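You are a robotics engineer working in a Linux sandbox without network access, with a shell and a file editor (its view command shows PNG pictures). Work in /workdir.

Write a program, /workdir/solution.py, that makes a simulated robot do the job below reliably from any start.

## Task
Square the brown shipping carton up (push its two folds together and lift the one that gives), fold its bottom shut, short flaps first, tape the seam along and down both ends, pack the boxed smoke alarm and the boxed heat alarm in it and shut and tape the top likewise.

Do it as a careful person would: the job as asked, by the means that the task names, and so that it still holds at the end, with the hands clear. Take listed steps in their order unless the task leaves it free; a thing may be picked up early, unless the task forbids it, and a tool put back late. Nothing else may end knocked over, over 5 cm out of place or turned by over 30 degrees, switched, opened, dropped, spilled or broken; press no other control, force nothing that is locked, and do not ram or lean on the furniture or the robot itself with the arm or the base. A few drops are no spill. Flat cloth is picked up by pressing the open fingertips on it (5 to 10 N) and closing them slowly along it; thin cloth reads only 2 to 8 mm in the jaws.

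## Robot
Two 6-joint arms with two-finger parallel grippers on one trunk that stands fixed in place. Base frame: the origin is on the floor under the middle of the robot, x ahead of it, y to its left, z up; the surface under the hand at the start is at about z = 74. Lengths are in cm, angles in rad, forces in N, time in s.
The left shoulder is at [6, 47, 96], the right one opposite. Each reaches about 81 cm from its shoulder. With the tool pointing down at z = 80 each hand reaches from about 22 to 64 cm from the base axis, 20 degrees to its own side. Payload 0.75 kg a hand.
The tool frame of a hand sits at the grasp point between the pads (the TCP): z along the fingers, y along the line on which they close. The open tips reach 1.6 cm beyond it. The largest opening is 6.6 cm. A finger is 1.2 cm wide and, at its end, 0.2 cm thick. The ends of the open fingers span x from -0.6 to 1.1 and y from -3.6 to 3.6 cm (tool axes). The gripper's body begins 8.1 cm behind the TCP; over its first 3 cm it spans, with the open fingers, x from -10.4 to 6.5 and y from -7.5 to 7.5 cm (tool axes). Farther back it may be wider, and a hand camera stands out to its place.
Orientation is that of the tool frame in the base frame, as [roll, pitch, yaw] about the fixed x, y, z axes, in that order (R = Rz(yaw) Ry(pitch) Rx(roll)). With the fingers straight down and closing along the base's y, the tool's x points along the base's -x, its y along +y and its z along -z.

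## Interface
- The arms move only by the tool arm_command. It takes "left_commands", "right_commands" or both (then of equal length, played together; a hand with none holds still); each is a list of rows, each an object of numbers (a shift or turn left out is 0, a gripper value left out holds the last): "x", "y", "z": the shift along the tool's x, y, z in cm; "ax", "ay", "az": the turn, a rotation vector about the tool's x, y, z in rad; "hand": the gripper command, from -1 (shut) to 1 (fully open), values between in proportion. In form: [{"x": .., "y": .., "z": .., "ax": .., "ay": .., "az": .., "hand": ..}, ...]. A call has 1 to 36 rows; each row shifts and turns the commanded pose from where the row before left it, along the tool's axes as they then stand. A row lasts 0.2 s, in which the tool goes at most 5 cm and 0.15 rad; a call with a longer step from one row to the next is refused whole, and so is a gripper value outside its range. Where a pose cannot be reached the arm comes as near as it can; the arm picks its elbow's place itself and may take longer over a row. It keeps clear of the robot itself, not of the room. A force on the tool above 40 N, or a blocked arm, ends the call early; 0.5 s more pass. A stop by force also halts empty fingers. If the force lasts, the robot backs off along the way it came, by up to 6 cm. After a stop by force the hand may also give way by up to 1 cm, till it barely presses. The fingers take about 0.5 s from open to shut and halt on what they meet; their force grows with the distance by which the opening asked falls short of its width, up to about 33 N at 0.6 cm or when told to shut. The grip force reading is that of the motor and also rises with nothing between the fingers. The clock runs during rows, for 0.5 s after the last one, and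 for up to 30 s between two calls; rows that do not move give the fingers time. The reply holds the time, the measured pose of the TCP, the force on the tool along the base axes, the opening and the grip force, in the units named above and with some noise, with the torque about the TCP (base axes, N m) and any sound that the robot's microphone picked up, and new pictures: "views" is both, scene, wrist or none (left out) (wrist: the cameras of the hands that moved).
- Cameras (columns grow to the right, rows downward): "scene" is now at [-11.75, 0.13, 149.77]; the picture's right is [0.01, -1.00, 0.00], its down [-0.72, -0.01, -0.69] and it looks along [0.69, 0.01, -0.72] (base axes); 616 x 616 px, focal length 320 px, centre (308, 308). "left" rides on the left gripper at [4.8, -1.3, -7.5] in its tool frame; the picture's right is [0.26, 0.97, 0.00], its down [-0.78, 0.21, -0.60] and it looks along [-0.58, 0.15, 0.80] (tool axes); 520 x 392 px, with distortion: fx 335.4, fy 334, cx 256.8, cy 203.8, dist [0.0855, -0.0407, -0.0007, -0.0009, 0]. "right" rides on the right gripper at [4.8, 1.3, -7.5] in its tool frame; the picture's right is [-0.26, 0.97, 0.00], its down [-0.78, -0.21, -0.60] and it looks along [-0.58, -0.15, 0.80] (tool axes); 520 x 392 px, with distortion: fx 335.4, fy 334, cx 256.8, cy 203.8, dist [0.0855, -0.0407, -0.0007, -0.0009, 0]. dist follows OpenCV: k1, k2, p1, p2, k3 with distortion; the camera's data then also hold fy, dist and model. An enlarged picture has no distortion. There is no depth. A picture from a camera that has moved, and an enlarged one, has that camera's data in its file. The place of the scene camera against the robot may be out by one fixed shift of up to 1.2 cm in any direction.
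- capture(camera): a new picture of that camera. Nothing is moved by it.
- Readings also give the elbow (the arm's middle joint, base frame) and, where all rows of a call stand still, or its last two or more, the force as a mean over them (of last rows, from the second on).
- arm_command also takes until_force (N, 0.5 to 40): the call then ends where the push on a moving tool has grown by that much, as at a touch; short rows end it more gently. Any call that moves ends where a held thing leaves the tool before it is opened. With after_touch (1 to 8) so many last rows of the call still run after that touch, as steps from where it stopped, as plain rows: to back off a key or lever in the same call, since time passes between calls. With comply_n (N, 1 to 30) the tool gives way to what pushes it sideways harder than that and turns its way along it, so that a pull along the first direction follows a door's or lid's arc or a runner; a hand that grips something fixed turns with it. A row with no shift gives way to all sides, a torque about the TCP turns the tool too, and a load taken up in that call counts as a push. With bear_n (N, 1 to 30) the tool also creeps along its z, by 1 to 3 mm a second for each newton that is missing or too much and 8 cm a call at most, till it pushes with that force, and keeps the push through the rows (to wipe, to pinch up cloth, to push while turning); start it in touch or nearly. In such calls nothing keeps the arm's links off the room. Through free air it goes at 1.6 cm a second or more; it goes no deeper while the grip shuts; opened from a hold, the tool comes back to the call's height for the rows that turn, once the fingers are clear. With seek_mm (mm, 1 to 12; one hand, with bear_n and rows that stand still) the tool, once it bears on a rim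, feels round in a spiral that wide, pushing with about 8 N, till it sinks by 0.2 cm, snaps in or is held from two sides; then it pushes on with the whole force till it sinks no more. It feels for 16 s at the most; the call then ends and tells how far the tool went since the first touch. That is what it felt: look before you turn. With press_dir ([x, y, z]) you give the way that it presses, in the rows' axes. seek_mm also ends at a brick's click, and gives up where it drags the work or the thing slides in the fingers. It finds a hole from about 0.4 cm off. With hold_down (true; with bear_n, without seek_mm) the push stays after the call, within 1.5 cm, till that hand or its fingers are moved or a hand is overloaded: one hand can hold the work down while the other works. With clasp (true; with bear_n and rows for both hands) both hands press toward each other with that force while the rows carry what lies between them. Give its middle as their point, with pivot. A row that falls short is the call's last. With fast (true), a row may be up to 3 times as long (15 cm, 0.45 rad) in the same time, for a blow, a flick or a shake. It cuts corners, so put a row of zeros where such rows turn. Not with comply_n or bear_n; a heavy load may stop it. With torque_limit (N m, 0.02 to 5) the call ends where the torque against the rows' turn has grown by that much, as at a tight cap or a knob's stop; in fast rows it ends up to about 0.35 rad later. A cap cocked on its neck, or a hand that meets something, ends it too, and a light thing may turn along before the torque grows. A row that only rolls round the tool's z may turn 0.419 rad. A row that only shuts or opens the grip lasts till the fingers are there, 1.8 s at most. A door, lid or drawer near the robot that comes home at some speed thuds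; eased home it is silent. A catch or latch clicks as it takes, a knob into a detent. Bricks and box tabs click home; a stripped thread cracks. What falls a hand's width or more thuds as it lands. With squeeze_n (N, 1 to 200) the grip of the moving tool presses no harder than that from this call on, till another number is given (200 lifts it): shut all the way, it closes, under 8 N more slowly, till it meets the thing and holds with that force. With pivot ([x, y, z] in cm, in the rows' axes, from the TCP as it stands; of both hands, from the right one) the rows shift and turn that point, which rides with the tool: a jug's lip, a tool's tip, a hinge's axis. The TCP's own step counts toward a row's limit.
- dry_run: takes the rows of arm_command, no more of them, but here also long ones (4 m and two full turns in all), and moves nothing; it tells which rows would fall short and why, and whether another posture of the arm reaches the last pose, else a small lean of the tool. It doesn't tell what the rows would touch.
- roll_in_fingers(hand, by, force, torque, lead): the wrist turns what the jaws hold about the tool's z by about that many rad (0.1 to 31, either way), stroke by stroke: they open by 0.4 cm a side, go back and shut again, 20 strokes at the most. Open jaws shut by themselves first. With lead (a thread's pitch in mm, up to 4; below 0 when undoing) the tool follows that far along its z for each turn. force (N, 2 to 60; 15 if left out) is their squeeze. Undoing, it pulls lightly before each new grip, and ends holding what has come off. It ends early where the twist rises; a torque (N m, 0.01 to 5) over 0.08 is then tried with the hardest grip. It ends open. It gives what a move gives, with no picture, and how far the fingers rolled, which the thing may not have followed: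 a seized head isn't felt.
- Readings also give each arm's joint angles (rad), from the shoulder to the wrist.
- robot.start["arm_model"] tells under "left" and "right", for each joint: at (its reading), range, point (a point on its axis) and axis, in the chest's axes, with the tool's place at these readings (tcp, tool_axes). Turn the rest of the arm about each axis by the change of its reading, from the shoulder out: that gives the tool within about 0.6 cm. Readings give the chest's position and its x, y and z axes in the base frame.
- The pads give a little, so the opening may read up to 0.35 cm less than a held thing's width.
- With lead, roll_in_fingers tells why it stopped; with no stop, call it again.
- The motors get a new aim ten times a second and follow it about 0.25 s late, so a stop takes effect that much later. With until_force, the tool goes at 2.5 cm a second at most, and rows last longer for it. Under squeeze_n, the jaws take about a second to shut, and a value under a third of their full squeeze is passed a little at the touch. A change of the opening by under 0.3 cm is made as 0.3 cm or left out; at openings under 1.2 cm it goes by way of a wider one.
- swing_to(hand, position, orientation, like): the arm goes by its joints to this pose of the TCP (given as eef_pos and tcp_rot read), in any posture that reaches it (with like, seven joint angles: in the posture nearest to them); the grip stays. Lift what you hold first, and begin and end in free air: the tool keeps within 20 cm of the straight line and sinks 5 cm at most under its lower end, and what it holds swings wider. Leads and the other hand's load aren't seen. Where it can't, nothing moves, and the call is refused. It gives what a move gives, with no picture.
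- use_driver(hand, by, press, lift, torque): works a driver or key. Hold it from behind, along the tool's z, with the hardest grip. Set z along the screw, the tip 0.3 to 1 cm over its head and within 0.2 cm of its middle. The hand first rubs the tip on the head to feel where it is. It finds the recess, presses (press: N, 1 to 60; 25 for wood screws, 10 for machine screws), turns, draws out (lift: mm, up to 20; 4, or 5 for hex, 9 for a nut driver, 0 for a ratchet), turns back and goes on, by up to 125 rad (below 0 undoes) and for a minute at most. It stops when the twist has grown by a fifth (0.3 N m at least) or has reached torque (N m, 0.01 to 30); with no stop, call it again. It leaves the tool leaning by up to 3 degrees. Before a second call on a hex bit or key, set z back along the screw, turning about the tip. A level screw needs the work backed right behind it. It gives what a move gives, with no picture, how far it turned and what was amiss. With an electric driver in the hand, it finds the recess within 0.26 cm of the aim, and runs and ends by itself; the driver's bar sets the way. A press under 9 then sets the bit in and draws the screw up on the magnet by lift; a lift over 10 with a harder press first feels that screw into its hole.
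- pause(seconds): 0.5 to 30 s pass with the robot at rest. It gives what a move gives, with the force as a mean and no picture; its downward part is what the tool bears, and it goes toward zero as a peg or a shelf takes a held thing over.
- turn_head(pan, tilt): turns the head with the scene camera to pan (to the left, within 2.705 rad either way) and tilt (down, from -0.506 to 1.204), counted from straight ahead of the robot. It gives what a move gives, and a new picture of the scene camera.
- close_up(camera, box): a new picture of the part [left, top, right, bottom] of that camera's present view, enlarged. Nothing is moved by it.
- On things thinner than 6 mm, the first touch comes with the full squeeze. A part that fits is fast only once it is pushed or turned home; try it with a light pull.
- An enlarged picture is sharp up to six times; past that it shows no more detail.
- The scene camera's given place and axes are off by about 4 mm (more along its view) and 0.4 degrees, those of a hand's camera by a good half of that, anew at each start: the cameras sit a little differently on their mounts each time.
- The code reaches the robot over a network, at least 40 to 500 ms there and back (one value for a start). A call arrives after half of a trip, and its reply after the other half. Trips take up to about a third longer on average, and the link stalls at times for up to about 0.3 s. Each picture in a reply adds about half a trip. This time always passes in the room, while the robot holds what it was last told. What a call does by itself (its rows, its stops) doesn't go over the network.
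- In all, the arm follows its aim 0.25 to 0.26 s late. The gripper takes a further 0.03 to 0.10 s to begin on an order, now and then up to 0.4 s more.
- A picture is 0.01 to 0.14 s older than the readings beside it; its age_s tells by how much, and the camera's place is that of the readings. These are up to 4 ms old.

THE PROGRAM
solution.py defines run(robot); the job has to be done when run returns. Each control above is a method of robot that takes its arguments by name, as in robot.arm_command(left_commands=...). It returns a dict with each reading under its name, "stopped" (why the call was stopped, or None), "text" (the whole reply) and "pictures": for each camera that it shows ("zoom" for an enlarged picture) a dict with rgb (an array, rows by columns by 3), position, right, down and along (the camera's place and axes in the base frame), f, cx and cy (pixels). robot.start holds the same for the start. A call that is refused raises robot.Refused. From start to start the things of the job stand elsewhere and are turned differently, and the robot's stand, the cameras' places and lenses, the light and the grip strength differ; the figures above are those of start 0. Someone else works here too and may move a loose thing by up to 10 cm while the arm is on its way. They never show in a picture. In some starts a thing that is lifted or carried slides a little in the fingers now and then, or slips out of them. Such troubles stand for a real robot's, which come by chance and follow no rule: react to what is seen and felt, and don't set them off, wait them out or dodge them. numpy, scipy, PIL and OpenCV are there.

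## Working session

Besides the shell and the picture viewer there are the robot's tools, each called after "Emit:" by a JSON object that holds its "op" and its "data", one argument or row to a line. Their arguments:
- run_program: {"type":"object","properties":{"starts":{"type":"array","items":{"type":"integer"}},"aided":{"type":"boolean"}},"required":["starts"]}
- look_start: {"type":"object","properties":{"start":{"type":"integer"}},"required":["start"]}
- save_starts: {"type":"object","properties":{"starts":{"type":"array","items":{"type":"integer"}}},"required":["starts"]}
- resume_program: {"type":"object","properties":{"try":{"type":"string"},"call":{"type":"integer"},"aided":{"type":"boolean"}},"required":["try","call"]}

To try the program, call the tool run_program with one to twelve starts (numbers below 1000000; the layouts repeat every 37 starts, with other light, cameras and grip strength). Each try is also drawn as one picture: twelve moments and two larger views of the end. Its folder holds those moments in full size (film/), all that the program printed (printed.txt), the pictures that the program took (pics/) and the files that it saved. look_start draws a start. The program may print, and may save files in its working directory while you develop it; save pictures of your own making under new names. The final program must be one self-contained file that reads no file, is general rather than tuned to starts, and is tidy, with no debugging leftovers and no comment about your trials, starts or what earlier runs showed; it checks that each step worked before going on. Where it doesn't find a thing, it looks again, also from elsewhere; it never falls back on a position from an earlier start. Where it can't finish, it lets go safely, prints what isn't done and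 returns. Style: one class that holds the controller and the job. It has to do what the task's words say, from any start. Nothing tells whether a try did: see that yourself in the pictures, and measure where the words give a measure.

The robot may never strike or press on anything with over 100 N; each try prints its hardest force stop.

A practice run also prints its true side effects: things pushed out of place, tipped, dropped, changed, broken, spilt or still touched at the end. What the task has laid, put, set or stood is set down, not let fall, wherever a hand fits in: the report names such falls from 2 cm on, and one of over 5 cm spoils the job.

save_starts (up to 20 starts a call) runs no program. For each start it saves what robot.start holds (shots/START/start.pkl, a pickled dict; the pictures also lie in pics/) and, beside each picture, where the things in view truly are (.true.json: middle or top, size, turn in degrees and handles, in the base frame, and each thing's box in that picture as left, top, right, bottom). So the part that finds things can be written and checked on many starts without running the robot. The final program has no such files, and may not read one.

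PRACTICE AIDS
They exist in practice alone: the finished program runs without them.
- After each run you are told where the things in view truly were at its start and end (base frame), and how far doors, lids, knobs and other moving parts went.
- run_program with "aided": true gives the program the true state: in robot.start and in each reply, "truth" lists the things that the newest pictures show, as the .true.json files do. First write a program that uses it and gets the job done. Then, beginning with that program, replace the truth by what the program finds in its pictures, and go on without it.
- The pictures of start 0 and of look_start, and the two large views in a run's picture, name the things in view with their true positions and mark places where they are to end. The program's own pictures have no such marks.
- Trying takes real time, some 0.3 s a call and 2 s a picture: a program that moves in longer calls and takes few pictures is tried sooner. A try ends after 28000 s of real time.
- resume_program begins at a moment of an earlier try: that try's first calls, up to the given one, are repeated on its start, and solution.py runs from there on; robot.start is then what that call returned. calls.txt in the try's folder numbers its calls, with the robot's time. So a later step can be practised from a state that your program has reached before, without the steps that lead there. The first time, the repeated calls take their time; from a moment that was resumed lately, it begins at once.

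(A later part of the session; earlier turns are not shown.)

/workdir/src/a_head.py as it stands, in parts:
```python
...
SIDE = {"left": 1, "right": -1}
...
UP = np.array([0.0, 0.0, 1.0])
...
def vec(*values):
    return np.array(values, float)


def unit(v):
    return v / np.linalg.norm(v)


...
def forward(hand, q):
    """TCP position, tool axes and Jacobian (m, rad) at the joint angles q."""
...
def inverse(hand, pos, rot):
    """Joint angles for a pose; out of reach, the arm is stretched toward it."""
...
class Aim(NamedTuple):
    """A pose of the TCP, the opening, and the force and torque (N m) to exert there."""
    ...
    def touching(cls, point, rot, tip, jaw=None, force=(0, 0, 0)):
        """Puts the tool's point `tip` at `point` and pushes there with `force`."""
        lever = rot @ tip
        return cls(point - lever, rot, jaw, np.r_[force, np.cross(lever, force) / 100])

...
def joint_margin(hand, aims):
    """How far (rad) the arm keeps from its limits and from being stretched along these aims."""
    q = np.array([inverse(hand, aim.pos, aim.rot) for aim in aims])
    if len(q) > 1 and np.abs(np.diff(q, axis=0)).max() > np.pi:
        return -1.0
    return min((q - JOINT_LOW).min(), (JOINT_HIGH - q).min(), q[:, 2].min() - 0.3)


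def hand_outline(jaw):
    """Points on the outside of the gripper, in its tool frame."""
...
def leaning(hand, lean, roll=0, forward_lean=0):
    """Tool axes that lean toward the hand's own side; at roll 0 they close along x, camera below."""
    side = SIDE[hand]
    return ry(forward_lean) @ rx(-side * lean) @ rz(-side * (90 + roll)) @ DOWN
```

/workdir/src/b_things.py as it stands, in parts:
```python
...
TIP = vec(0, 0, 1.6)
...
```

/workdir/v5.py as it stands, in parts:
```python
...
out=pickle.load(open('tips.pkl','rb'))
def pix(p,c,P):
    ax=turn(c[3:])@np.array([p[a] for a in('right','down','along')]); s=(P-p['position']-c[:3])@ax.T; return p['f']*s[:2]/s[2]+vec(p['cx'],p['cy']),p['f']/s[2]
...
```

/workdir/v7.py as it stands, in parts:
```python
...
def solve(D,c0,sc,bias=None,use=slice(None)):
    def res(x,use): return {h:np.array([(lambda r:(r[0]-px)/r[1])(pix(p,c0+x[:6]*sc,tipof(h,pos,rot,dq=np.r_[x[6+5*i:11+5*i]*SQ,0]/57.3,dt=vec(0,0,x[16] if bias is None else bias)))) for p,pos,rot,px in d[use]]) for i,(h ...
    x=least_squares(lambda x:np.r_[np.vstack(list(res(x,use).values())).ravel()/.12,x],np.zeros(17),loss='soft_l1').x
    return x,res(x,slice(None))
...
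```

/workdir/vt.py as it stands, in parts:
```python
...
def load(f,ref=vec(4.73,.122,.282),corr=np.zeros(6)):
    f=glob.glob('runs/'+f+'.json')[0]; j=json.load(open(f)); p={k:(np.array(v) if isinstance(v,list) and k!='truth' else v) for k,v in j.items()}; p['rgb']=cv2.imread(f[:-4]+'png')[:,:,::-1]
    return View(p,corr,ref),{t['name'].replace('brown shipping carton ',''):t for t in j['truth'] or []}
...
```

```bash
cd /workdir; sed -n 250,500p src/e_job.py; cat x3.py; cat v7.py
```

```text
        self.carton = Place(vec(38, -7, HINGES["bottom"]), 0)

    def turn_over(self):
        self.carton = self.find_carton("bottom", shut=True)
        self.tumble(self.carton.raised(-8.7), Place(vec(38, -5, TABLE + 9.3), 0), (90, -90), 4.4)
        self.carton = Place(vec(38, -5, HINGES["top"]), 0)

    @staticmethod
    def across_seam(hand, carton, height=0.0, force=(0, 0, 0)):
        """Open fingertips on both long flaps, near that hand's end of the seam."""
        return Aim.touching(carton.at(0, SIDE[hand] * 8.5, 0.6 + height), carton.rot @ leaning(hand, 35),
                            LOWER_CORNER, OPEN, carton.rot @ vec(*force))

    def swivel(self, goal):
        """Slides and turns the carton under both hands, which press on its shut flaps."""
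        way = np.sign(goal.yaw - self.carton.yaw)
        self.move_both([{hand: self.across_seam(hand, self.carton.toward(goal, share), 0, (-3 * way * side, 0, -6))
                         for hand, side in SIDE.items()} for share in np.linspace(0, 1, 12)], 1.5)
        self.move(**{hand: self.across_seam(hand, goal, 0, (0, 0, -6)) for hand in SIDE})
        self.carton = goal

    # ------------------------------------------------------------------------ folding

    @staticmethod
    def on_flap(hinge, angle, radius, off=0.0):
        """Distance from the carton's middle and height of a point on a flap's outer face."""
        off += BOARD / 2
        return hinge - radius * sin(angle) + off * cos(angle), radius * cos(angle) + off * sin(angle)

    def fold_short_flaps(self, limit):
        """Folds both and leaves the right jaws wedged between them, which keeps both down."""
        carton, lane = self.carton, 4.5

        def wedge(along, height, lean=20, force=(0, 0, 0)):
            return Aim.touching(carton.at(lane, along, height), carton.rot @ rx(lean) @ DOWN, vec(0, -3.4, 1.6),
                                OPEN, carton.rot @ vec(*force))

        def pair(angle, off=0.0):
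            push = 0 if off else np.interp(angle, [0, 15], [0, 3])
            left = self.on_flap(LENGTH / 2 + BOARD / 2, min(angle, 97), np.interp(angle, [0, 90], [6.3, 4.8]),
                                off + 0.7 * cos(angle) ** 2)
            right = self.on_flap(LENGTH / 2 + BOARD / 2, angle, 6.5, off + 0.1)
            return {"left": Aim.touching(carton.at(lane, *left), carton.rot @ leaning("left", 45), vec(0.4, 0, 1.6), 0,
                                         carton.rot @ vec(0, -push * cos(angle), -push * sin(angle))),
                    "right": wedge(-right[0], right[1], np.interp(angle, [0, 100], [42, 20]),
                                   (0, push * cos(angle), -push * sin(angle)))}

        self.travel(**{hand: aim.shifted(8 * UP) for hand, aim in pair(0, 4).items()})
        self.move(**pair(0, 4))
        self.settle(*SIDE)
        self.move_both([pair(angle) for angle in np.linspace(0, limit, 16)], 1.5)
        self.note("short")
        depth = FLAP * cos(limit)
        self.move(1.0, right=[wedge(-4.2, depth, force=(0, 0, -3)), wedge(-3.1, depth - 0.6, force=(0, 0, -3)),
                              wedge(-1.9, -2.7, force=(0, 0, -5))])
        self.note("wedge")
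        self.move(left=[Aim.touching(carton.at(*point), carton.rot @ leaning("left", 45), TIP)
                        for point in ((lane, 11, 4), (lane, 16, 12))])
        return [wedge(-2.6, 0), wedge(-7, 10)]

    def fold_long_flap(self, hand, withdrawal=None):
        """The left hand folds the near flap and the right hand the far one; the hand stays on it.

        The fingers begin by overhanging the rim, so that they press the carton onto the table
        rather than push it along, and end leaning away from the other flap.
        """
        carton, side = self.carton, SIDE[hand]

        def aim(inward, height, overhang=8, force=(0, 0)):
            return Aim.touching(carton.at(side * (inward - FLANK), side * 4, BOARD + height),
                                carton.rot @ leaning(hand, 35, 0, side * overhang), LOWER_CORNER, 0,
                                carton.rot @ vec(side * force[0], 0, -force[1]))

        self.travel(**{hand: aim(-3, 13).shifted(carton.rot @ vec(0, side * 9, 0))})
        self.move(**{hand: [aim(-3, 9), aim(-1.8, 7.9)]})
        self.move(0.7, **{hand: [aim(1, 6.5, 8, (2, 3)), aim(3.6, 4.4, 8, (2, 5)), aim(5, 1.5, -6, (1, 7))]})
        self.note("long", carton.local(self.tool_point(hand, LOWER_CORNER)))
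        if withdrawal:
            self.move(1.5, right=withdrawal)
        self.move(0.7, **{hand: aim(5.3, 0.25, -23, (0, 8))})
        self.note("long shut", carton.local(self.tool_point(hand, LOWER_CORNER)))

    def press_across(self, hand):
        self.lift(7, hand)
        self.move(1.5, **{hand: [self.across_seam(hand, self.carton, 7), self.across_seam(hand, self.carton, 0.5, (0, 0, -3)),
                                 self.across_seam(hand, self.carton, 0, (0, 0, -8))]})
        self.note("across", self.carton.local(self.tool_point(hand, LOWER_CORNER)))

    def fold_shut(self, end):
        self.carton = self.find_carton(end, shut=False)
        self.fold_long_flap("left", self.fold_short_flaps(103 if end == "bottom" else 96))
        self.fold_long_flap("right")
        for hand in SIDE:
            self.press_across(hand)
        self.carton = self.find_carton(end, shut=True)

    # ------------------------------------------------------------------------ taping

    def gun_aim(self, height=0.0, jaw=0.0, weight=GUN_WEIGHT):
        """The right hand on the handle of the gun, which is that high over its resting place."""
        point = self.gun_rest.at(0, 0, GUN_LEVEL - TABLE + height)
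        return Aim.touching(point, self.gun_rest.rot @ GUN_TAKEN, -GUN_TAKEN.T @ GUN_GRIP, jaw, weight * UP)

    def take_gun(self):
        for _ in range(4):
            self.gun_rest = self.find_gun()
            hover, grasp = (self.gun_aim(h, 5.5, 0) for h in (7, 0))
            self.travel(right=hover.shifted(14 * UP))
            self.move(right=hover)
            self.settle("right")
            if self.still_there(gun_shape, self.gun_rest):
                self.move(1.0, right=grasp)
                self.settle("right")
                self.grip("right")
                if self.holds_gun():
                    self.move(1.0, right=self.gun_aim(6))
                    self.move(right=self.gun_aim(30))
                    return
                self.release("right", 5.5)
            self.move(right=hover.shifted(14 * UP))
            self.go_home("right")
        raise Trouble("the tape gun could not be picked up")

    def holds_gun(self):
        return 1.6 < self.opening("right") < 2.9

    def return_gun(self):
        self.travel(right=self.gun_aim(30))
        self.move(right=self.gun_aim(3))
        self.settle("right")
        self.move(0.5, right=self.gun_aim(-0.2, weight=0))
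        self.release("right", 5.5)
        self.move(2.0, right=self.aim["right"].shifted(20 * UP))
        self.go_home("right")

    def rolling(self, along, height, tilt, force=(0, 0)):
        """The gun upright, tilted forward by `tilt`, its roller at that point of the seam's plane."""
        gun = self.carton.rot @ rx(-tilt) @ np.array([[0, 0, -1], [0, -1, 0], [-1, 0, 0]])
        push = self.carton.rot @ vec(0, *force)
        give = GUN_GIVE * (push @ gun[:, 1]) * gun[:, 1]
        aim = Aim.touching(self.carton.at(0, along, height) + give, gun @ GUN_CARRIED, self.roller, 0, push)
        weight = np.r_[GUN_WEIGHT * UP, np.cross(-gun @ GUN_GRIP, GUN_WEIGHT * UP) / 100]
        return aim._replace(wrench=aim.wrench + weight)

    def roll(self, *legs, speed=0.8):
        """Rolls through the legs; returns how far the roller ends from the last one (along, height)."""
        self.move(speed, right=[self.rolling(*leg) for leg in legs])
        if not self.holds_gun():
            raise Trouble("the tape gun slipped out of the hand")
        aim = self.aim["right"]
        miss = (self.tool_point("right", self.roller) - aim.pos - aim.rot @ self.roller) @ self.carton.rot
        self.note("roll", np.round(legs[-1][:3], 1), miss)
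        return miss[1:]

    def hold_from_side(self):
        def aim(x, y, z, push=0):
            return Aim.touching(self.carton.at(x, y, z), self.carton.rot @ rz(120) @ leaning("right", 40),
                                LOWER_CORNER, 0, -push * UP)

        self.lift(3, "left")
        self.move(left=self.aim["left"].shifted(self.carton.rot @ vec(0, 8, 6)))
        self.travel(left=aim(7, 9, 9))
        self.move(1.5, left=[aim(6, 4, 3), aim(6, 4, 0.6), aim(6, 4, 0.6, 12)])

    def lay_tape(self):
        """Up the first end wall, along the seam and down the other wall, where the blade cuts."""
        self.roller = GUN_CARRIED.T @ (GUN_ROLLER - GUN_GRIP)
        wall, top, tail = END + 1.05, 1.6, -5.5
        start = self.rolling(-wall - 3, 3, 0)
        self.travel(right=start.shifted(vec(-3, -10, 0)))
        self.move(2.0, right=[start, self.rolling(-wall - 2, tail, -5)])
        self.settle("right")
        near = -wall + self.roll((-wall, tail, -5), (-wall, tail, -5, (8, 0)))[0]
        near += self.roll((near, tail, -5, (8, 0)), (near, -1.5, -5, (8, 0)))[0]
        for height in np.arange(0, top + 2, 0.5):
            if self.roll((near, height, -5, (8, 0)))[0] > 1:
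                break
        near += wall
        top += self.roll((near - wall + 3, height, -5), (near - wall + 3, top, -5, (0, -8)))[1]
        top += self.roll((near - 3, top, -5, (1, -8)))[1]
        self.hold_from_side()
        top += self.roll((near + 5, top, 17, (1, -8)), (near + 9, top, 35, (1, -8)))[1]
        top += self.roll((near + END - 1.5, top, 50, (1, -8)))[1]
        for along in near + np.arange(END - 0.5, END + 3, 0.5):
            if self.roll((along, top, 55, (0, -8)))[1] < -0.5:
                break
        far = along + 0.3
        far += self.roll((far, top - 1.5, 58, (-4, -3)), (far, top - 2.5, 60, (-8, 0)))[0]
        far += self.roll((far, top - 7, 60, (-8, 0)))[0]
        self.roll((far, top - 7, 28, (-5, 0)))
        self.roll((far, top - 7, 28), (far + 3, top - 7, 30), (far + 3, 6, 30), speed=1.5)

    def tape(self, end):
        """Expects both hands pressing on the shut flaps."""
        self.swivel(Place(vec(37, -11, HINGES[end]), 52))
        self.move(left=self.across_seam("left", self.carton, 0, (0, 0, -12)))
        self.lift(7, "right")
        self.go_home("right")
        self.carton = self.find_carton(end, shut=True)
        self.take_gun()
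        self.checkpoint("gun " + end)
        self.lay_tape()
        self.lift(14, "left")
        self.go_home("left")
        self.move(right=self.rolling(0, 8, 30))
        self.return_gun()

    def turn_back(self):
        self.carton = self.find_carton("bottom", shut=True)
        self.travel(**{hand: self.across_seam(hand, self.carton, 8) for hand in SIDE})
        self.move(1.5, **{hand: self.across_seam(hand, self.carton) for hand in SIDE})
        self.swivel(Place(vec(38, -6, HINGES["bottom"]), 0))
        self.lift(12, *SIDE)
        self.go_home(*SIDE)

    # ------------------------------------------------------------------------ the job

    def get_ready(self):
        for hand in SIDE:
            self.anchor(hand)
        self.go_home(*SIDE)
        self.calibrate()

    def steps(self):
        return [("getting ready", self.get_ready),
                ("setting the boxes aside", self.park_boxes),
                ("squaring the carton up", self.square_up),
                ("standing the carton bottom up", self.stand_up),
                ("folding the bottom shut", lambda: self.fold_shut("bottom")),
                ("taping the bottom", lambda: self.tape("bottom")),
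                ("turning the carton back", self.turn_back),
                ("turning the carton over", self.turn_over),
                ("packing the alarms", self.pack),
                ("folding the top shut", lambda: self.fold_shut("top")),
                ("taping the top", lambda: self.tape("top"))]


def poses(job, n, seed=1):
    rng = np.random.default_rng(seed); out = {h: [] for h in SIDE}
    for h, side in SIDE.items():
        while len(out[h]) < n:
            p = vec(rng.uniform(26, 46), -8 + side * rng.uniform(5, 26), rng.uniform(90, 104))
            along = leaning(h, rng.uniform(0, 80), 0, rng.uniform(-30, 35))[:, 2]; ray = unit(p - vec(-13, 0, 148))
            closing = unit(np.cross(along, ray)) * rng.choice([1, 1, -1])
            a = Aim.touching(p, np.column_stack([np.cross(closing, along), closing, along]), TIP, 0)
            P = a.pos + hand_outline(0) @ a.rot.T
            if abs(along @ ray) < 0.66 and joint_margin(h, [a]) > 0.25 and P[:, 2].min() > 89 and (side * (P[:, 1] + 8)).min() > 3 and P[P[:, 2] < 103, 0].max(initial=0) < 54: out[h].append(a)
        out[h].sort(key=lambda a: inverse(h, a.pos, a.rot)[5])
    return out

def custom(job):
    job.get_ready()
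    for n in BOXES:
        try: job.find_box(n)
        except Trouble: pass
    job.find_gun(); job.find_flat()
    P = poses(job, 22)
    for l, r in zip(P['left'], P['right']):
        job.travel(left=l.shifted(4 * UP), right=r.shifted(4 * UP)); job.move(left=l, right=r)
        job.look((l.pos + r.pos) / 2, np.linalg.norm(l.pos - r.pos) / 2 + 8); job.note('tip')
exec(open('v5.py').read().split('for run,')[0])
SQ=vec(.8,.6,.7,1.8,1.2)
def solve(D,c0,sc,bias=None,use=slice(None)):
    def res(x,use): return {h:np.array([(lambda r:(r[0]-px)/r[1])(pix(p,c0+x[:6]*sc,tipof(h,pos,rot,dq=np.r_[x[6+5*i:11+5*i]*SQ,0]/57.3,dt=vec(0,0,x[16] if bias is None else bias)))) for p,pos,rot,px in d[use]]) for i,(h,d) in enumerate(D.items())}
    x=least_squares(lambda x:np.r_[np.vstack(list(res(x,use).values())).ravel()/.12,x],np.zeros(17),loss='soft_l1').x
    return x,res(x,slice(None))
for run,(c,D) in out.items():
    print(run,c*np.repeat([1,57.3],3))
    for name,c0,sc,bias,use in(('true',c,np.repeat([.2,.002],3),None,slice(None)),('free',np.zeros(6),np.repeat([.8,.006],3),None,slice(None)),('free',np.zeros(6),np.repeat([.8,.006],3),-.2,slice(None)),('half',np.zeros(6),np.repeat([.8,.006],3),-.2,slice(0,None,2)),('half',np.zeros(6),np.repeat([.8,.006],3),-.2,slice(1,None,2))):
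        x,r=solve(D,c0,sc,bias,use); print(' ',name,(c0+x[:6]*sc)*np.repeat([1,57.3],3),x[6:11]*SQ,x[11:16]*SQ,'%.2f'%x[16],[round(float(np.sqrt(np.mean(v**2))),2) for v in r.values()])
```

```bash
cd /workdir; cat v4.py v5.py vt.py; cat v2.py | head -40; cat fake.py; ls runs | tail -12; nproc
```

```text
from v2 import *
from maps import things
import os,pickle
src=open('src/z_dev.py').read(); exec(src[src.index('def true_place'):src.index('class Dev')])
def truecam(run):
    if os.path.exists(run+'/cam.npy'): return np.load(run+'/cam.npy')
    V=[]; T0=things(int(run.split('start')[1])%37)
    for n,sh in(('smoke alarm',box_shape('red')),('heat alarm',box_shape('blue')),('tape gun',gun_shape),('flat carton',flat_shape)):
        for f in sorted(glob.glob(f'{run}/g*_{n.replace(" ","_")}.json'))[:1]:
            v,T,p=loadg(f); V.append((v,sh,true_place({**T0,**T},n,p)))
    def cost(c):
        c=c*vec(1,1,1,.01,.01,.01); t=0
        for v,sh,p in V: v.correct(c); t+=v.cover(sh,p)[0]
        return -t+(c[3:]**2).sum()/.006**2*.5
    c=np.zeros(6)
    for k in(1,-.5,.3,-.3,.2): c=minimize(cost,c,method='Nelder-Mead',options={'initial_simplex':c+k*np.eye(7,6,-1),'xatol':.01,'fatol':.02}).x
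    cost(c); print('   shares',[round(v.cover(sh,p)[1],2) for v,sh,p in V],[ (v.fit(sh,p)[0].origin-p.origin)[:2] for v,sh,p in V])
    c=c*vec(1,1,1,.01,.01,.01); np.save(run+'/cam.npy',c); return c
def tips(run):
    c=truecam(run); D={h:[] for h in SIDE}
    for f in sorted(glob.glob(run+'/g*tip.json')):
        v,T,_=loadg(f); r=v.picture['read']; v.correct(c)
        for h in SIDE:
            a=Aim(np.array(r[h+'_eef_pos']),Rotation.from_euler('xyz',r[h+'_tcp_rot']).as_matrix()); px,m=v.fingertips(a)
            if m>.8: D[h].append(({k:x for k,x in v.picture.items() if k in('position','right','down','along','f','cx','cy')},a.pos,a.rot,px))
    return c,D
if __name__=='__main__':
    out={}
    for run in sorted(glob.glob('runs/065*')): out[run]=tips(run); print(run,out[run][0]*np.repeat([1,57.3],3),{h:len(d) for h,d in out[run][1].items()})
    pickle.dump(out,open('tips.pkl','wb'))
from vt import *
import pickle
out=pickle.load(open('tips.pkl','rb'))
def pix(p,c,P):
    ax=turn(c[3:])@np.array([p[a] for a in('right','down','along')]); s=(P-p['position']-c[:3])@ax.T; return p['f']*s[:2]/s[2]+vec(p['cx'],p['cy']),p['f']/s[2]
def tipof(h,pos,rot,dq=np.zeros(6),dt=np.zeros(3),db=np.zeros(3),sag=np.zeros(6)):
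    q=inverse(h,pos,rot); _,_,J=forward(h,q); lever=J.T@np.r_[UP,np.cross(-0.1*rot[:,2],UP)]
    d=J@(dq+sag*lever); t=rot@(TIP+dt); return pos+t+100*d[:3]+np.cross(d[3:],t)+db
for run,(c,D) in out.items():
  for h,d in D.items():
    def res(**k): return np.ravel([(lambda r:(r[0]-px)/r[1])(pix(p,c,tipof(h,pos,rot,**k))) for p,pos,rot,px in d])
    s=f'{run[-7:]} {h:5s} n={len(d)} raw {np.sqrt(np.mean(res()**2)):.2f}'
    for name,f,n,sg in(('base',lambda x:dict(db=x[:3],dt=vec(0,0,x[3])),4,1),('tool',lambda x:dict(dt=x),3,1),('joint',lambda x:dict(dq=np.r_[x[:5],0]/57.3,dt=vec(0,0,x[5])),6,1.5),('j+sag',lambda x:dict(dq=np.r_[x[:5],0]/57.3,dt=vec(0,0,x[5]),sag=vec(0,x[6]/20,x[6]/20,x[7]/3,x[8]/3,0)),9,1.5)):
        x=least_squares(lambda x:np.r_[res(**f(x))/.1,x/sg],np.zeros(n),loss='soft_l1').x; s+=f' | {name} {np.sqrt(np.mean(res(**f(x))**2)):.2f}'+(f' {x}' if name in('joint','j+sag') else '')
    print(s)
# offline vision test on old snapshots
import json,glob,sys,time
exec(''.join(open(f).read() for f in sorted(glob.glob('src/[ab]_*.py'))))
np.set_printoptions(precision=2,suppress=True,linewidth=170)
exec(open('src/z_dev.py').read().split('def true_carton')[1].join(['def true_carton','']).split('def run')[0])
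def load(f,ref=vec(4.73,.122,.282),corr=np.zeros(6)):
    f=glob.glob('runs/'+f+'.json')[0]; j=json.load(open(f)); p={k:(np.array(v) if isinstance(v,list) and k!='truth' else v) for k,v in j.items()}; p['rgb']=cv2.imread(f[:-4]+'png')[:,:,::-1]
    return View(p,corr,ref),{t['name'].replace('brown shipping carton ',''):t for t in j['truth'] or []}
def draw(v,shape,place,*form):
    im=(255*(v.picture['rgb'][:,:,::-1]/255.)**.7).astype(np.uint8).copy()
    for c,S in shape(place.local(v.position),*form).items():
        for s in S: cv2.polylines(im,[cv2.convexHull((16*(v.pixels(place.origin+s@place.rot.T)-.5)).astype(np.int32))],True,(0,255,0),1,cv2.LINE_AA,4)
    return im
def sheet(ims,cols=3,S=420):
    ims=[cv2.resize(i,(S,S),interpolation=cv2.INTER_AREA) for i in ims]
    while len(ims)%cols: ims.append(ims[0]*0)
    cv2.imwrite('m.png',np.vstack([np.hstack(ims[i:i+cols]) for i in range(0,len(ims),cols)]))
if __name__=='__main__':
    ims=[]
    def rep(n,v,shape,g,*form):
        t=time.time(); r=v.fit(shape,Place(g.origin+vec(1.5,-2,0),g.yaw+6),*form); print(n,r[0].origin-g.origin,round(r[0].yaw-g.yaw,1),np.array(r[1:]),'%.2fs'%(time.time()-t)); ims.append(draw(v,shape,*r[:-1]))
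    for f in('057*/g051_flat','057*/g067_flat'):
        v,T=load(f); t=T['inside']; p=Place(vec(*t['top'][:2],TABLE),t['yaw']+90); rep(f,v,flat_shape,Place(p.at(5.7,-8.5,0),p.yaw))
    for f in('057*/g090_tube','057*/g102_tube'):
        v,T=load(f); t=T['inside']; p=Place(vec(*t['top'][:2],TABLE),t['yaw']+90); a=T['left wall']['now'] if 'left wall' in T else 180-T['back wall']['now']; print(a); rep(f,v,tube_shape,Place(p.at(5.7,12,0),p.yaw),a+7)
    for f,e,sh,y in(('060*/g115_bottom_open','bottom',0,0),('060*/g153_bottom_shut','bottom',1,0),('060*/g160_bottom_shut','bottom',1,50),('062*/g386_end','top',1,50),('062*/g289_top_open','top',0,0)):
        v,T=load(f); p=true_carton(T,Place(vec(38,-8,90),y)); rep(f,v,carton_shape(HINGES[e],sh),Place(np.r_[p.origin[:2],HINGES[e]],p.yaw))
    v,T=load('060*/g169_gun'); t=T['red tape gun']; rep('gun',v,gun_shape,Place(vec(*t['centre'][:2],TABLE),t['yaw']))
    for f in glob.glob('runs/061*/g*box.json'):
        v,T=load(f[5:-5])
        if v.picture['f']>400:
            n=min(BOXES,key=lambda n:np.linalg.norm(v.pixels(np.array(T['boxed '+n]['centre']))-308)); t=T['boxed '+n]; rep(n,v,box_shape(BOXES[n]),Place(vec(*t['centre'][:2],t['foot_top_z'][0]),t['yaw']))
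    sheet(ims,4,320)
from vt import *
def loadg(f):
    j=json.load(open(f)); p={k:(np.array(v) if isinstance(v,list) and k!='truth' else v) for k,v in j.items()}; p['rgb']=cv2.imread(f[:-4]+'png')[:,:,::-1]
    return View(p,p['corr'],p['tint']),{t['name'].replace('brown shipping carton ',''):t for t in j['truth'] or []},(Place(p['place'][:3],p['place'][3]) if 'place' in p else None)
if __name__=='__main__':
  ims=[]
  for f in ['063_start0/g015_smoke_alarm','063_start0/g017_heat_alarm','063_start5/g017_heat_alarm','063_start12/g017_heat_alarm']:
    v,T,p=loadg('runs/'+f+'.json'); c='red' if 'smoke' in f else 'blue'
    ims+=[draw(v,box_shape(c),p),cv2.cvtColor((127+127*v.evidence[c]).astype(np.uint8),cv2.COLOR_GRAY2BGR)]
  sheet(ims,4,320)
# kinematic stand-in: runs the dev program without physics, reports joint margins and clearances
import sys; exec(open('solution.py').read())
from maps import things
V=len(sys.argv)<3
class Fake:
    Refused=RuntimeError
    def __init__(s):
        s.p={'left':Aim(vec(32,72,105),DOWN),'right':Aim(vec(32,-15,106),DOWN)}; s.w={h:6.6 for h in SIDE}; s.t=0; s.start=s.rep(); s.log=[]
    def rep(s):
        r={'text':'','stopped':None,'time':s.t}
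        for h in SIDE:
            a=job.aim[h] if 'job' in globals() and s.t>5 and False else s.p[h]
            r|={h+'_eef_pos':a.pos,h+'_tcp_rot':Rotation.from_matrix(a.rot).as_euler('xyz'),h+'_gripper_width':s.w[h]}
        return r
    def swing_to(s,hand,position,orientation,like): s.p[hand]=Aim(vec(*position),Rotation.from_euler('xyz',orientation).as_matrix()); return s.rep()
    def pause(s,**k): return s.rep()
    def turn_head(s,**k): return s.rep()
    def arm_command(s,**k):
        s.t+=.7+.2*len(next(iter(k.values()))); return s.rep()
class J(Dev):
    def calibrate(s): pass
    def note(s,*a): pass
    def checkpoint(s,t): s.flush(); s.tag=t
    def flush(s):
        if getattr(s,'st',None) and (V or min(s.st[k][0] for k in s.st if k[0]=='m')<.2): print('%-32s t=%4.0f n=%3d'%(s.tag,s.reply['time'],s.robot.n),' '.join('%s=%.2f@%s'%(k,v[0],v[1]) for k,v in s.st.items() if v[0]<(.3 if k[0]=='m' else 5)))
        s.st={}
    def measured(s,h): return Aim(*s.aim[h][:2]) if h in s.aim else super().measured(h)
    def holds_box(s,h):
        return True
    def touch_down(s,*h): pass
    def holds_gun(s): return True
    def roll(s,*legs,**k):
        super().roll(*legs,**k); a,h,t=legs[-1][:3]
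        return vec(1.5 if t==-5 and 1.2<h<1.55 else 0,-1 if t==55 and a>13 else 0)
    def set_down(s,hand,place,held):
        super().set_down(hand,place,held); s.B[s.cur]=place
    def take_box(s,name,box,hand,rot): s.cur=name; return super().take_box(name,box,hand,rot)
    def play(s,steps,**o):
        who=[f.name+':%d'%f.lineno for f in traceback.extract_stack()[:-1] if f.name not in('move','move_both','travel','go_home','lift','roll','settle','grip')][-1]
        def rec(k,v):
            if k not in s.st or v<s.st[k][0]: s.st[k]=(v,who)
        cur=dict(s.aim)
        for aims in zip(*steps.values()):
            for h,a in zip(steps,aims):
                q=inverse(h,a.pos,a.rot); j=np.r_[q-JOINT_LOW,JOINT_HIGH-q,q[2]-.3].argmin(); w0=who; who+='/%s'%('reach' if j==12 else '-+'[j//6]+str(j%6+1)); rec('m'+h[0],joint_margin(h,[cur[h],a])); cur[h]=a; who=w0
            P={h:a.pos+hand_outline(s.jaw[h] if s.jaw[h] is not None else 6.6)@a.rot.T for h,a in cur.items()}
            rec('hh',np.linalg.norm(P['left'][:,None]-P['right'][None],axis=2).min())
            A=np.vstack([P[h][16:] for h in steps]); rec('tab',A[:,2].min()-74)
            d=A[A[:,0]<19]
            if len(d): rec('deck',d[:,2].min()-83.3)
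            rec('leaf',(56+(A[:,2]-74)*.364-A[:,0])[(A[:,2]<101)&(A[:,1]<19)].min(initial=99))
        super().play(steps,**o)
    def find_box(s,name,guess=None): return s.B[name]
    def find_gun(s,g=None): return s.G
    def find_flat(s,g=None): return s.F
    def lay_out(s):
        s.k=0; f=s.F
        def ff(g=None):
            s.k+=1
            if s.k>2: s.F=Place(vec(38,max(-12,s.G.origin[1]+37.5),TABLE),0)
            return s.F
        s.find_flat=ff; super().lay_out()
    def find_tube(s,g): s.a=86 if hasattr(s,'a') else 18; return g,s.a
    def find_carton(s,end,shut): return s.carton
for n in map(int,sys.argv[1:]):
    T=things(n); job=J(Counting(Fake(),0)); print('start',n,end=' ')
    job.B={k:Place(vec(*T['boxed '+k]['centre'][:2],TABLE),T['boxed '+k]['yaw']) for k in BOXES}
    t=T.get('red tape gun',{'centre':[42.4,-53.8],'yaw':5}); job.G=Place(vec(*t['centre'][:2],TABLE),t['yaw'])
    t=T['inside']; p=Place(vec(*t['top'][:2],TABLE),t['yaw']+90); job.F=Place(p.at(5.7,-8.5,0),p.yaw)
    for i,(name,step) in enumerate(job.steps()):
        if FIRST<=i<=LAST: job.checkpoint(name); step()
    job.flush()
060_start15
061_start15
062_start15
063_start0
063_start12
063_start5
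064_start0
064_start12
064_start5
065_start12
065_start20
065_start5
2
```

```bash
cd /workdir; python3 v7.py 2>&1 | tail -30
```

```text
runs/065_start12 [-0.18 -1.13  1.02  0.29  0.15  0.02]
  true [ 0.09 -0.79  0.61  0.27  0.21  0.16] [-0.65 -0.06  0.14  1.66  0.24] [-0.17 -0.13 -0.25  1.4   0.2 ] -0.39 [0.19, 0.07]
  free [ 0.14 -0.51  0.23  0.16  0.01  0.27] [-0.52 -0.08  0.31  1.75  0.27] [-0.08 -0.1  -0.24  1.44 -0.05] -0.29 [0.18, 0.07]
  free [ 0.19 -0.46  0.11  0.17 -0.02  0.27] [-0.44 -0.08  0.41  1.77  0.23] [-0.12 -0.09 -0.17  1.43 -0.19] 0.00 [0.18, 0.07]
  half [ 0.11 -0.53  0.05  0.1   0.02  0.05] [-0.51  0.14  0.2   1.67  0.21] [-0.28 -0.08  0.01  1.44 -0.15] 0.00 [0.19, 0.08]
  half [ 0.18 -0.37  0.12  0.18 -0.1   0.37] [-0.44 -0.18  0.46  1.93  0.25] [-0.07 -0.14 -0.22  1.42 -0.17] 0.00 [0.17, 0.08]
runs/065_start20 [-0.43 -0.06  0.86 -0.61  0.39 -0.13]
  true [ 0.97 -0.2   0.49 -0.58  0.29 -0.33] [ 0.24  0.    0.27 -2.45 -3.56] [ 0.27 -0.2  -0.02 -1.64 -0.43] -0.41 [0.47, 0.08]
  free [ 1.5   0.08  0.49 -0.12  0.03 -0.5 ] [ 0.17  0.36  0.16 -2.28 -3.69] [ 0.08  0.14  0.17 -1.71 -0.6 ] -0.34 [0.46, 0.08]
  free [ 1.57  0.11  0.34 -0.09  0.01 -0.53] [ 0.28  0.38  0.27 -2.22 -3.8 ] [-0.05  0.14  0.32 -1.74 -0.81] 0.00 [0.46, 0.09]
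  half [ 1.22  0.18  0.25 -0.2   0.01 -0.49] [ 0.13  0.01  0.7  -2.16 -3.79] [ 0.13  0.06  0.56 -1.76 -0.95] 0.00 [0.49, 0.1]
  half [ 1.66  0.09  0.38 -0.12 -0.01 -0.46] [ 0.29  0.48 -0.05 -2.18 -3.45] [-0.18  0.19  0.09 -1.63 -0.57] 0.00 [0.45, 0.1]
runs/065_start5 [-0.02 -0.23  1.36 -0.24  0.37 -0.27]
  true [ 0.19 -0.05  0.94 -0.26  0.37 -0.01] [ 0.08  0.09 -0.05  0.77  1.4 ] [-0.36 -0.05 -0.17  1.81 -0.46] -0.39 [0.1, 0.09]
  free [ 0.3   0.27  0.63 -0.27  0.13  0.14] [0.16 0.12 0.15 0.83 1.39] [-0.25  0.1  -0.24  1.83 -0.64] -0.33 [0.1, 0.09]
  free [ 0.32  0.26  0.46 -0.27  0.14  0.15] [0.25 0.12 0.32 0.86 1.24] [-0.33  0.09 -0.08  1.8  -0.86] 0.00 [0.1, 0.09]
  half [ 0.21  0.1   0.31 -0.16  0.15  0.12] [-0.3   0.03  0.48  0.77  1.2 ] [-0.38  0.06  0.44  1.74 -0.83] 0.00 [0.12, 0.11]
  half [ 0.35  0.41  0.62 -0.31  0.14  0.1 ] [ 0.57 -0.07  0.45  0.64  1.25] [-0.26  0.2  -0.46  1.76 -0.8 ] 0.00 [0.1, 0.1]
```

```bash
cd /workdir; cat > v8.py <<'E'
exec(open('v7.py').read().split('for run,(c,D) in out.items():\n    print')[0])
run='runs/065_start20'; c,D=out[run]
x,r=solve(D,np.zeros(6),np.repeat([.8,.006],3),-.35)
for (p,pos,rot,px),e in zip(D['left'],r['left']): 
    raw=pix(p,c,pos+rot@(TIP-vec(0,0,.35)))
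    print(np.degrees(inverse('left',pos,rot)).round(), e, (raw[0]-px)/raw[1])
import json
f=sorted(glob.glob(run+'/g*tip.json'))
for g in f[::5]:
    r=json.load(open(g))['read']; print([k for k in r if 'joint' in k], np.degrees(r.get('left_joint angles',r.get('left_joint_angles',0))).round())
E
python3 v8.py
```

```text
[-47.   8.  96. -47.  46. 121.] [0.05 0.17] [-0.16  0.78]
[-40.   2. 131. -79.  37. 153.] [0.1  0.01] [0.71 0.14]
[-52.  20. 106. -69.  30. 140.] [0.   0.13] [0.32 0.5 ]
[-48.  20.  72. -17.  69. -70.] [-0.07 -0.02] [-0.89 -0.  ]
[-50.  10.  84. -29.  80. -70.] [-0.17 -0.16] [-1.11 -0.38]
[-46.  14.  84. -31.  79. -64.] [-0.18 -0.22] [-1.06 -0.36]
[-42.   8. 103. -31.  53. -63.] [-0.17 -0.12] [-0.54  0.1 ]
[-44.  35.  38.  -5. 106. -58.] [ 0.7  -2.92] [-0.16 -3.28]
[-24.   8. 101. -59.  51. -37.] [-0.17 -0.12] [0.49 0.67]
[-20.  -2. 114. -64.  65. -34.] [-0.04  0.03] [0.37 0.64]
[-22.  -2. 122. -66.  58. -31.] [-0.14 -0.03] [0.32 0.4 ]
[-47.  22. 105. -87.  44. -24.] [-0.19 -0.04] [0.15 0.2 ]
[-49. -13. 123. -44.  32. 109.] [0.04 0.07] [0.15 0.52]
[-53.  19.  88. -24.  59. 111.] [0.06 0.12] [-0.74  0.01]
[-44.   5.  98. -14.  78. 113.] [0.15 0.08] [-0.62 -0.37]
[-34.   8. 104. -34.  77. 127.] [0.07 0.01] [-0.51 -0.08]
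[-32.  15.  96. -36.  49. 127.] [0.16 0.16] [0.27 0.74]
[-32.  21. 100. -40.  79. 136.] [ 0.01 -0.01] [-0.55 -0.18]
[-46.  11. 120. -79.  30. 150.] [0.06 0.03] [0.71 0.26]
[-20.  19.  91. -66.  67. 151.] [-0.   -0.01] [0.44 0.72]
[-28. -11. 136. -88.  56. 160.] [0.1  0.02] [0.61 0.24]
[-25.   0. 127. -80.  60. 160.] [-0.01 -0.02] [0.45 0.23]
['left_joint angles', 'right_joint angles', "left joints allow a turn about the tool's z of", "right joints allow a turn about the tool's z of"] [  47.    8.    0.   96.   47.   46. -121.]
['left_joint angles', 'right_joint angles', "left joints allow a turn about the tool's z of", "right joints allow a turn about the tool's z of"] [50. 10.  0. 84. 29. 81. 69.]
['left_joint angles', 'right_joint angles', "left joints allow a turn about the tool's z of", "right joints allow a turn about the tool's z of"] [ 42.  15.   0. 107.  46.  27.  54.]
['left_joint angles', 'right_joint angles', "left joints allow a turn about the tool's z of", "right joints allow a turn about the tool's z of"] [  49.  -13.    0.  123.   44.   32. -109.]
['left_joint angles', 'right_joint angles', "left joints allow a turn about the tool's z of", "right joints allow a turn about the tool's z of"] [  32.   15.    0.   96.   36.   49. -127.]
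['left_joint angles', 'right_joint angles', "left joints allow a turn about the tool's z of", "right joints allow a turn about the tool's z of"] [  25.    0.    0.  127.   80.   60. -160.]
```

```bash
cd /workdir; cat > dopt.py <<'E'
from vt import *
cam=vec(-13,0,148)
def pose(h,x,spread,z,lean,fwd,flip):
    p=vec(x,-8+SIDE[h]*spread,z); along=leaning(h,lean,0,fwd)[:,2]; closing=flip*unit(np.cross(along,p-cam))
    return Aim.touching(p,np.column_stack([np.cross(closing,along),closing,along]),TIP,0),abs(along@unit(p-cam))
def okay(t):
    for h,side in SIDE.items():
        a,d=pose(h,*t); P=a.pos+hand_outline(0)@a.rot.T
        if not(d<.62 and joint_margin(h,[a])>.35 and P[:,2].min()>89.9 and (side*(P[:,1]+8)).min()>4 and P[P[:,2]<103,0].max(initial=0)<50): return False
        # background of the tips must be table
        p=a.pos+a.rot@TIP; b=cam+(p-cam)*(74-148)/(p[2]-148)
        if b[0]>55 or b[0]<28: return False
    return True
def rows(t):
    R=[]
    for i,h in enumerate(SIDE):
        a,_=pose(h,*t); q=inverse(h,a.pos,a.rot); J=forward(h,q)[2]; p=a.pos+a.rot@TIP; r=p-cam; u=unit(np.cross(r,UP)); v=unit(np.cross(r,u))
        for e in(u,v):
            row=np.zeros(16); row[:3]=-.8*e; row[3:6]=-.006*np.cross(r,e); row[6+5*i:11+5*i]=((100*J[:3]+np.cross(J[3:].T,a.rot@TIP).T).T@e)[:5]*vec(.5,.3,.4,2,2)/57.3; R.append(row/.12)
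    return np.array(R)
rng=np.random.default_rng(0); C=[]
while len(C)<500:
    t=(2*rng.integers(11,22),2*rng.integers(3,16),2*rng.integers(45,56),5*rng.integers(0,17),5*rng.integers(-7,8),1)
    if okay(t): C.append((t,rows(t)))
S=[]
for it in range(40):
    if len(S)==10: S.pop(0)
    A=np.eye(16)+sum((r.T@r for t,r in S),np.zeros((16,16)))
    S.append(max((c for c in C if all(c[0]!=s[0] for s in S)),key=lambda c:np.linalg.slogdet(A+c[1].T@c[1])[1]))
A=np.eye(16)+sum(r.T@r for t,r in S); print(np.sqrt(np.diag(np.linalg.inv(A)))*np.r_[[.8]*3,[.34]*3,[.5,.3,.4,2,2]*2])
Q=lambda t:np.r_[tuple(inverse(h,*pose(h,*t)[0][:2]) for h in SIDE)]
T=[t for t,r in S]; O=[max(T,key=lambda t:t[2]+t[1])]; T.remove(O[0])
while T: n=min(T,key=lambda t:np.abs(Q(t)-Q(O[-1])).max()); T.remove(n); O.append(n)
for t in O: print(tuple(map(int,t[:5])),np.degrees(Q(t)).round())
E
python3 dopt.py
```

```text
[0.19 0.23 0.17 0.17 0.2  0.15 0.17 0.2  0.23 0.29 0.28 0.21 0.21 0.19 0.24 0.32]
(22, 30, 106, 30, -10) [ -48.  -32.  122.  -15.   61.   81.   -8.  -45.  129.   31.   90. -125.]
(22, 20, 108, 5, 20) [ -55.    9.   74.  -20.  104.  104.   36.  -13.  100.   16.  106. -107.]
(22, 12, 98, 0, 25) [ -60.   29.   64.  -22.   99.  115.   47.    4.  102.   18.   92. -114.]
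(38, 22, 92, 0, 20) [ -40.   34.   66.  -13.   96.  129.   23.   18.   93.    8.   88. -134.]
(36, 30, 92, 10, 15) [ -31.   15.   97.  -17.   77.  128.    8.    5.  110.   12.   78. -138.]
(34, 6, 92, 45, -5) [ -52.   22.   97.  -50.   31.  123.   34.    4.  123.   62.   39. -143.]
(34, 6, 96, 55, -5) [ -49.   18.  101.  -69.   32.  139.   30.    1.  124.   74.   46. -153.]
(26, 6, 98, 60, 0) [ -57.    9.  112.  -85.   29.  145.   36.  -10.  137.   82.   45. -151.]
(24, 28, 106, 65, 10) [ -21.  -25.  136.  -71.   67.  140.  -24.  -24.  135.   56.  104. -154.]
(22, 26, 108, 70, -5) [ -30.  -32.  140.  -78.   55.  138.  -25.  -34.  141.   63.  105. -152.]
```

```bash
cd /workdir; sed -i 's/2\*rng.integers(11,22),2\*rng.integers(3,16),2\*rng.integers(45,56)/2*rng.integers(13,22),2*rng.integers(3,17),2*rng.integers(45,52)/; s/b\[0\]>55/b[0]>57/' dopt.py; python3 dopt.py
```

```text
[0.22 0.27 0.22 0.18 0.23 0.15 0.17 0.21 0.24 0.25 0.26 0.22 0.23 0.22 0.24 0.29]
(28, 30, 102, 0, 10) [ -44.    0.   95.   -7.   92.  112.   19.  -16.  112.    3.   93. -123.]
(26, 14, 94, 0, 25) [ -55.   31.   68.  -20.   95.  120.   41.    9.  103.   16.   88. -122.]
(34, 12, 96, 0, 15) [ -52.   43.   42.  -12.  104.  122.   39.   16.   87.    9.   89. -124.]
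(38, 28, 92, 40, 35) [ -18.   24.   97.  -49.   83.  147.   -4.   21.  102.   38.   94. -154.]
(26, 26, 102, 60, 25) [ -23.  -10.  130.  -70.   70.  146.  -13.  -13.  132.   53.   97. -155.]
(36, 30, 94, 35, -20) [ -28.   -8.  130.  -45.   32.  128.   -8.  -14.  136.   48.   55. -154.]
(38, 8, 94, 50, -15) [ -47.   19.  100.  -63.   27.  135.   27.    4.  123.   72.   40. -154.]
(36, 6, 92, 45, -5) [ -50.   24.   93.  -49.   33.  124.   32.    7.  119.   61.   41. -144.]
(26, 6, 98, 60, 20) [ -52.   14.  108.  -81.   43.  147.   31.   -4.  131.   77.   58. -152.]
(26, 30, 102, 25, -10) [ -44.  -24.  123.  -13.   57.   89.   -0.  -37.  131.   26.   77. -125.]
```

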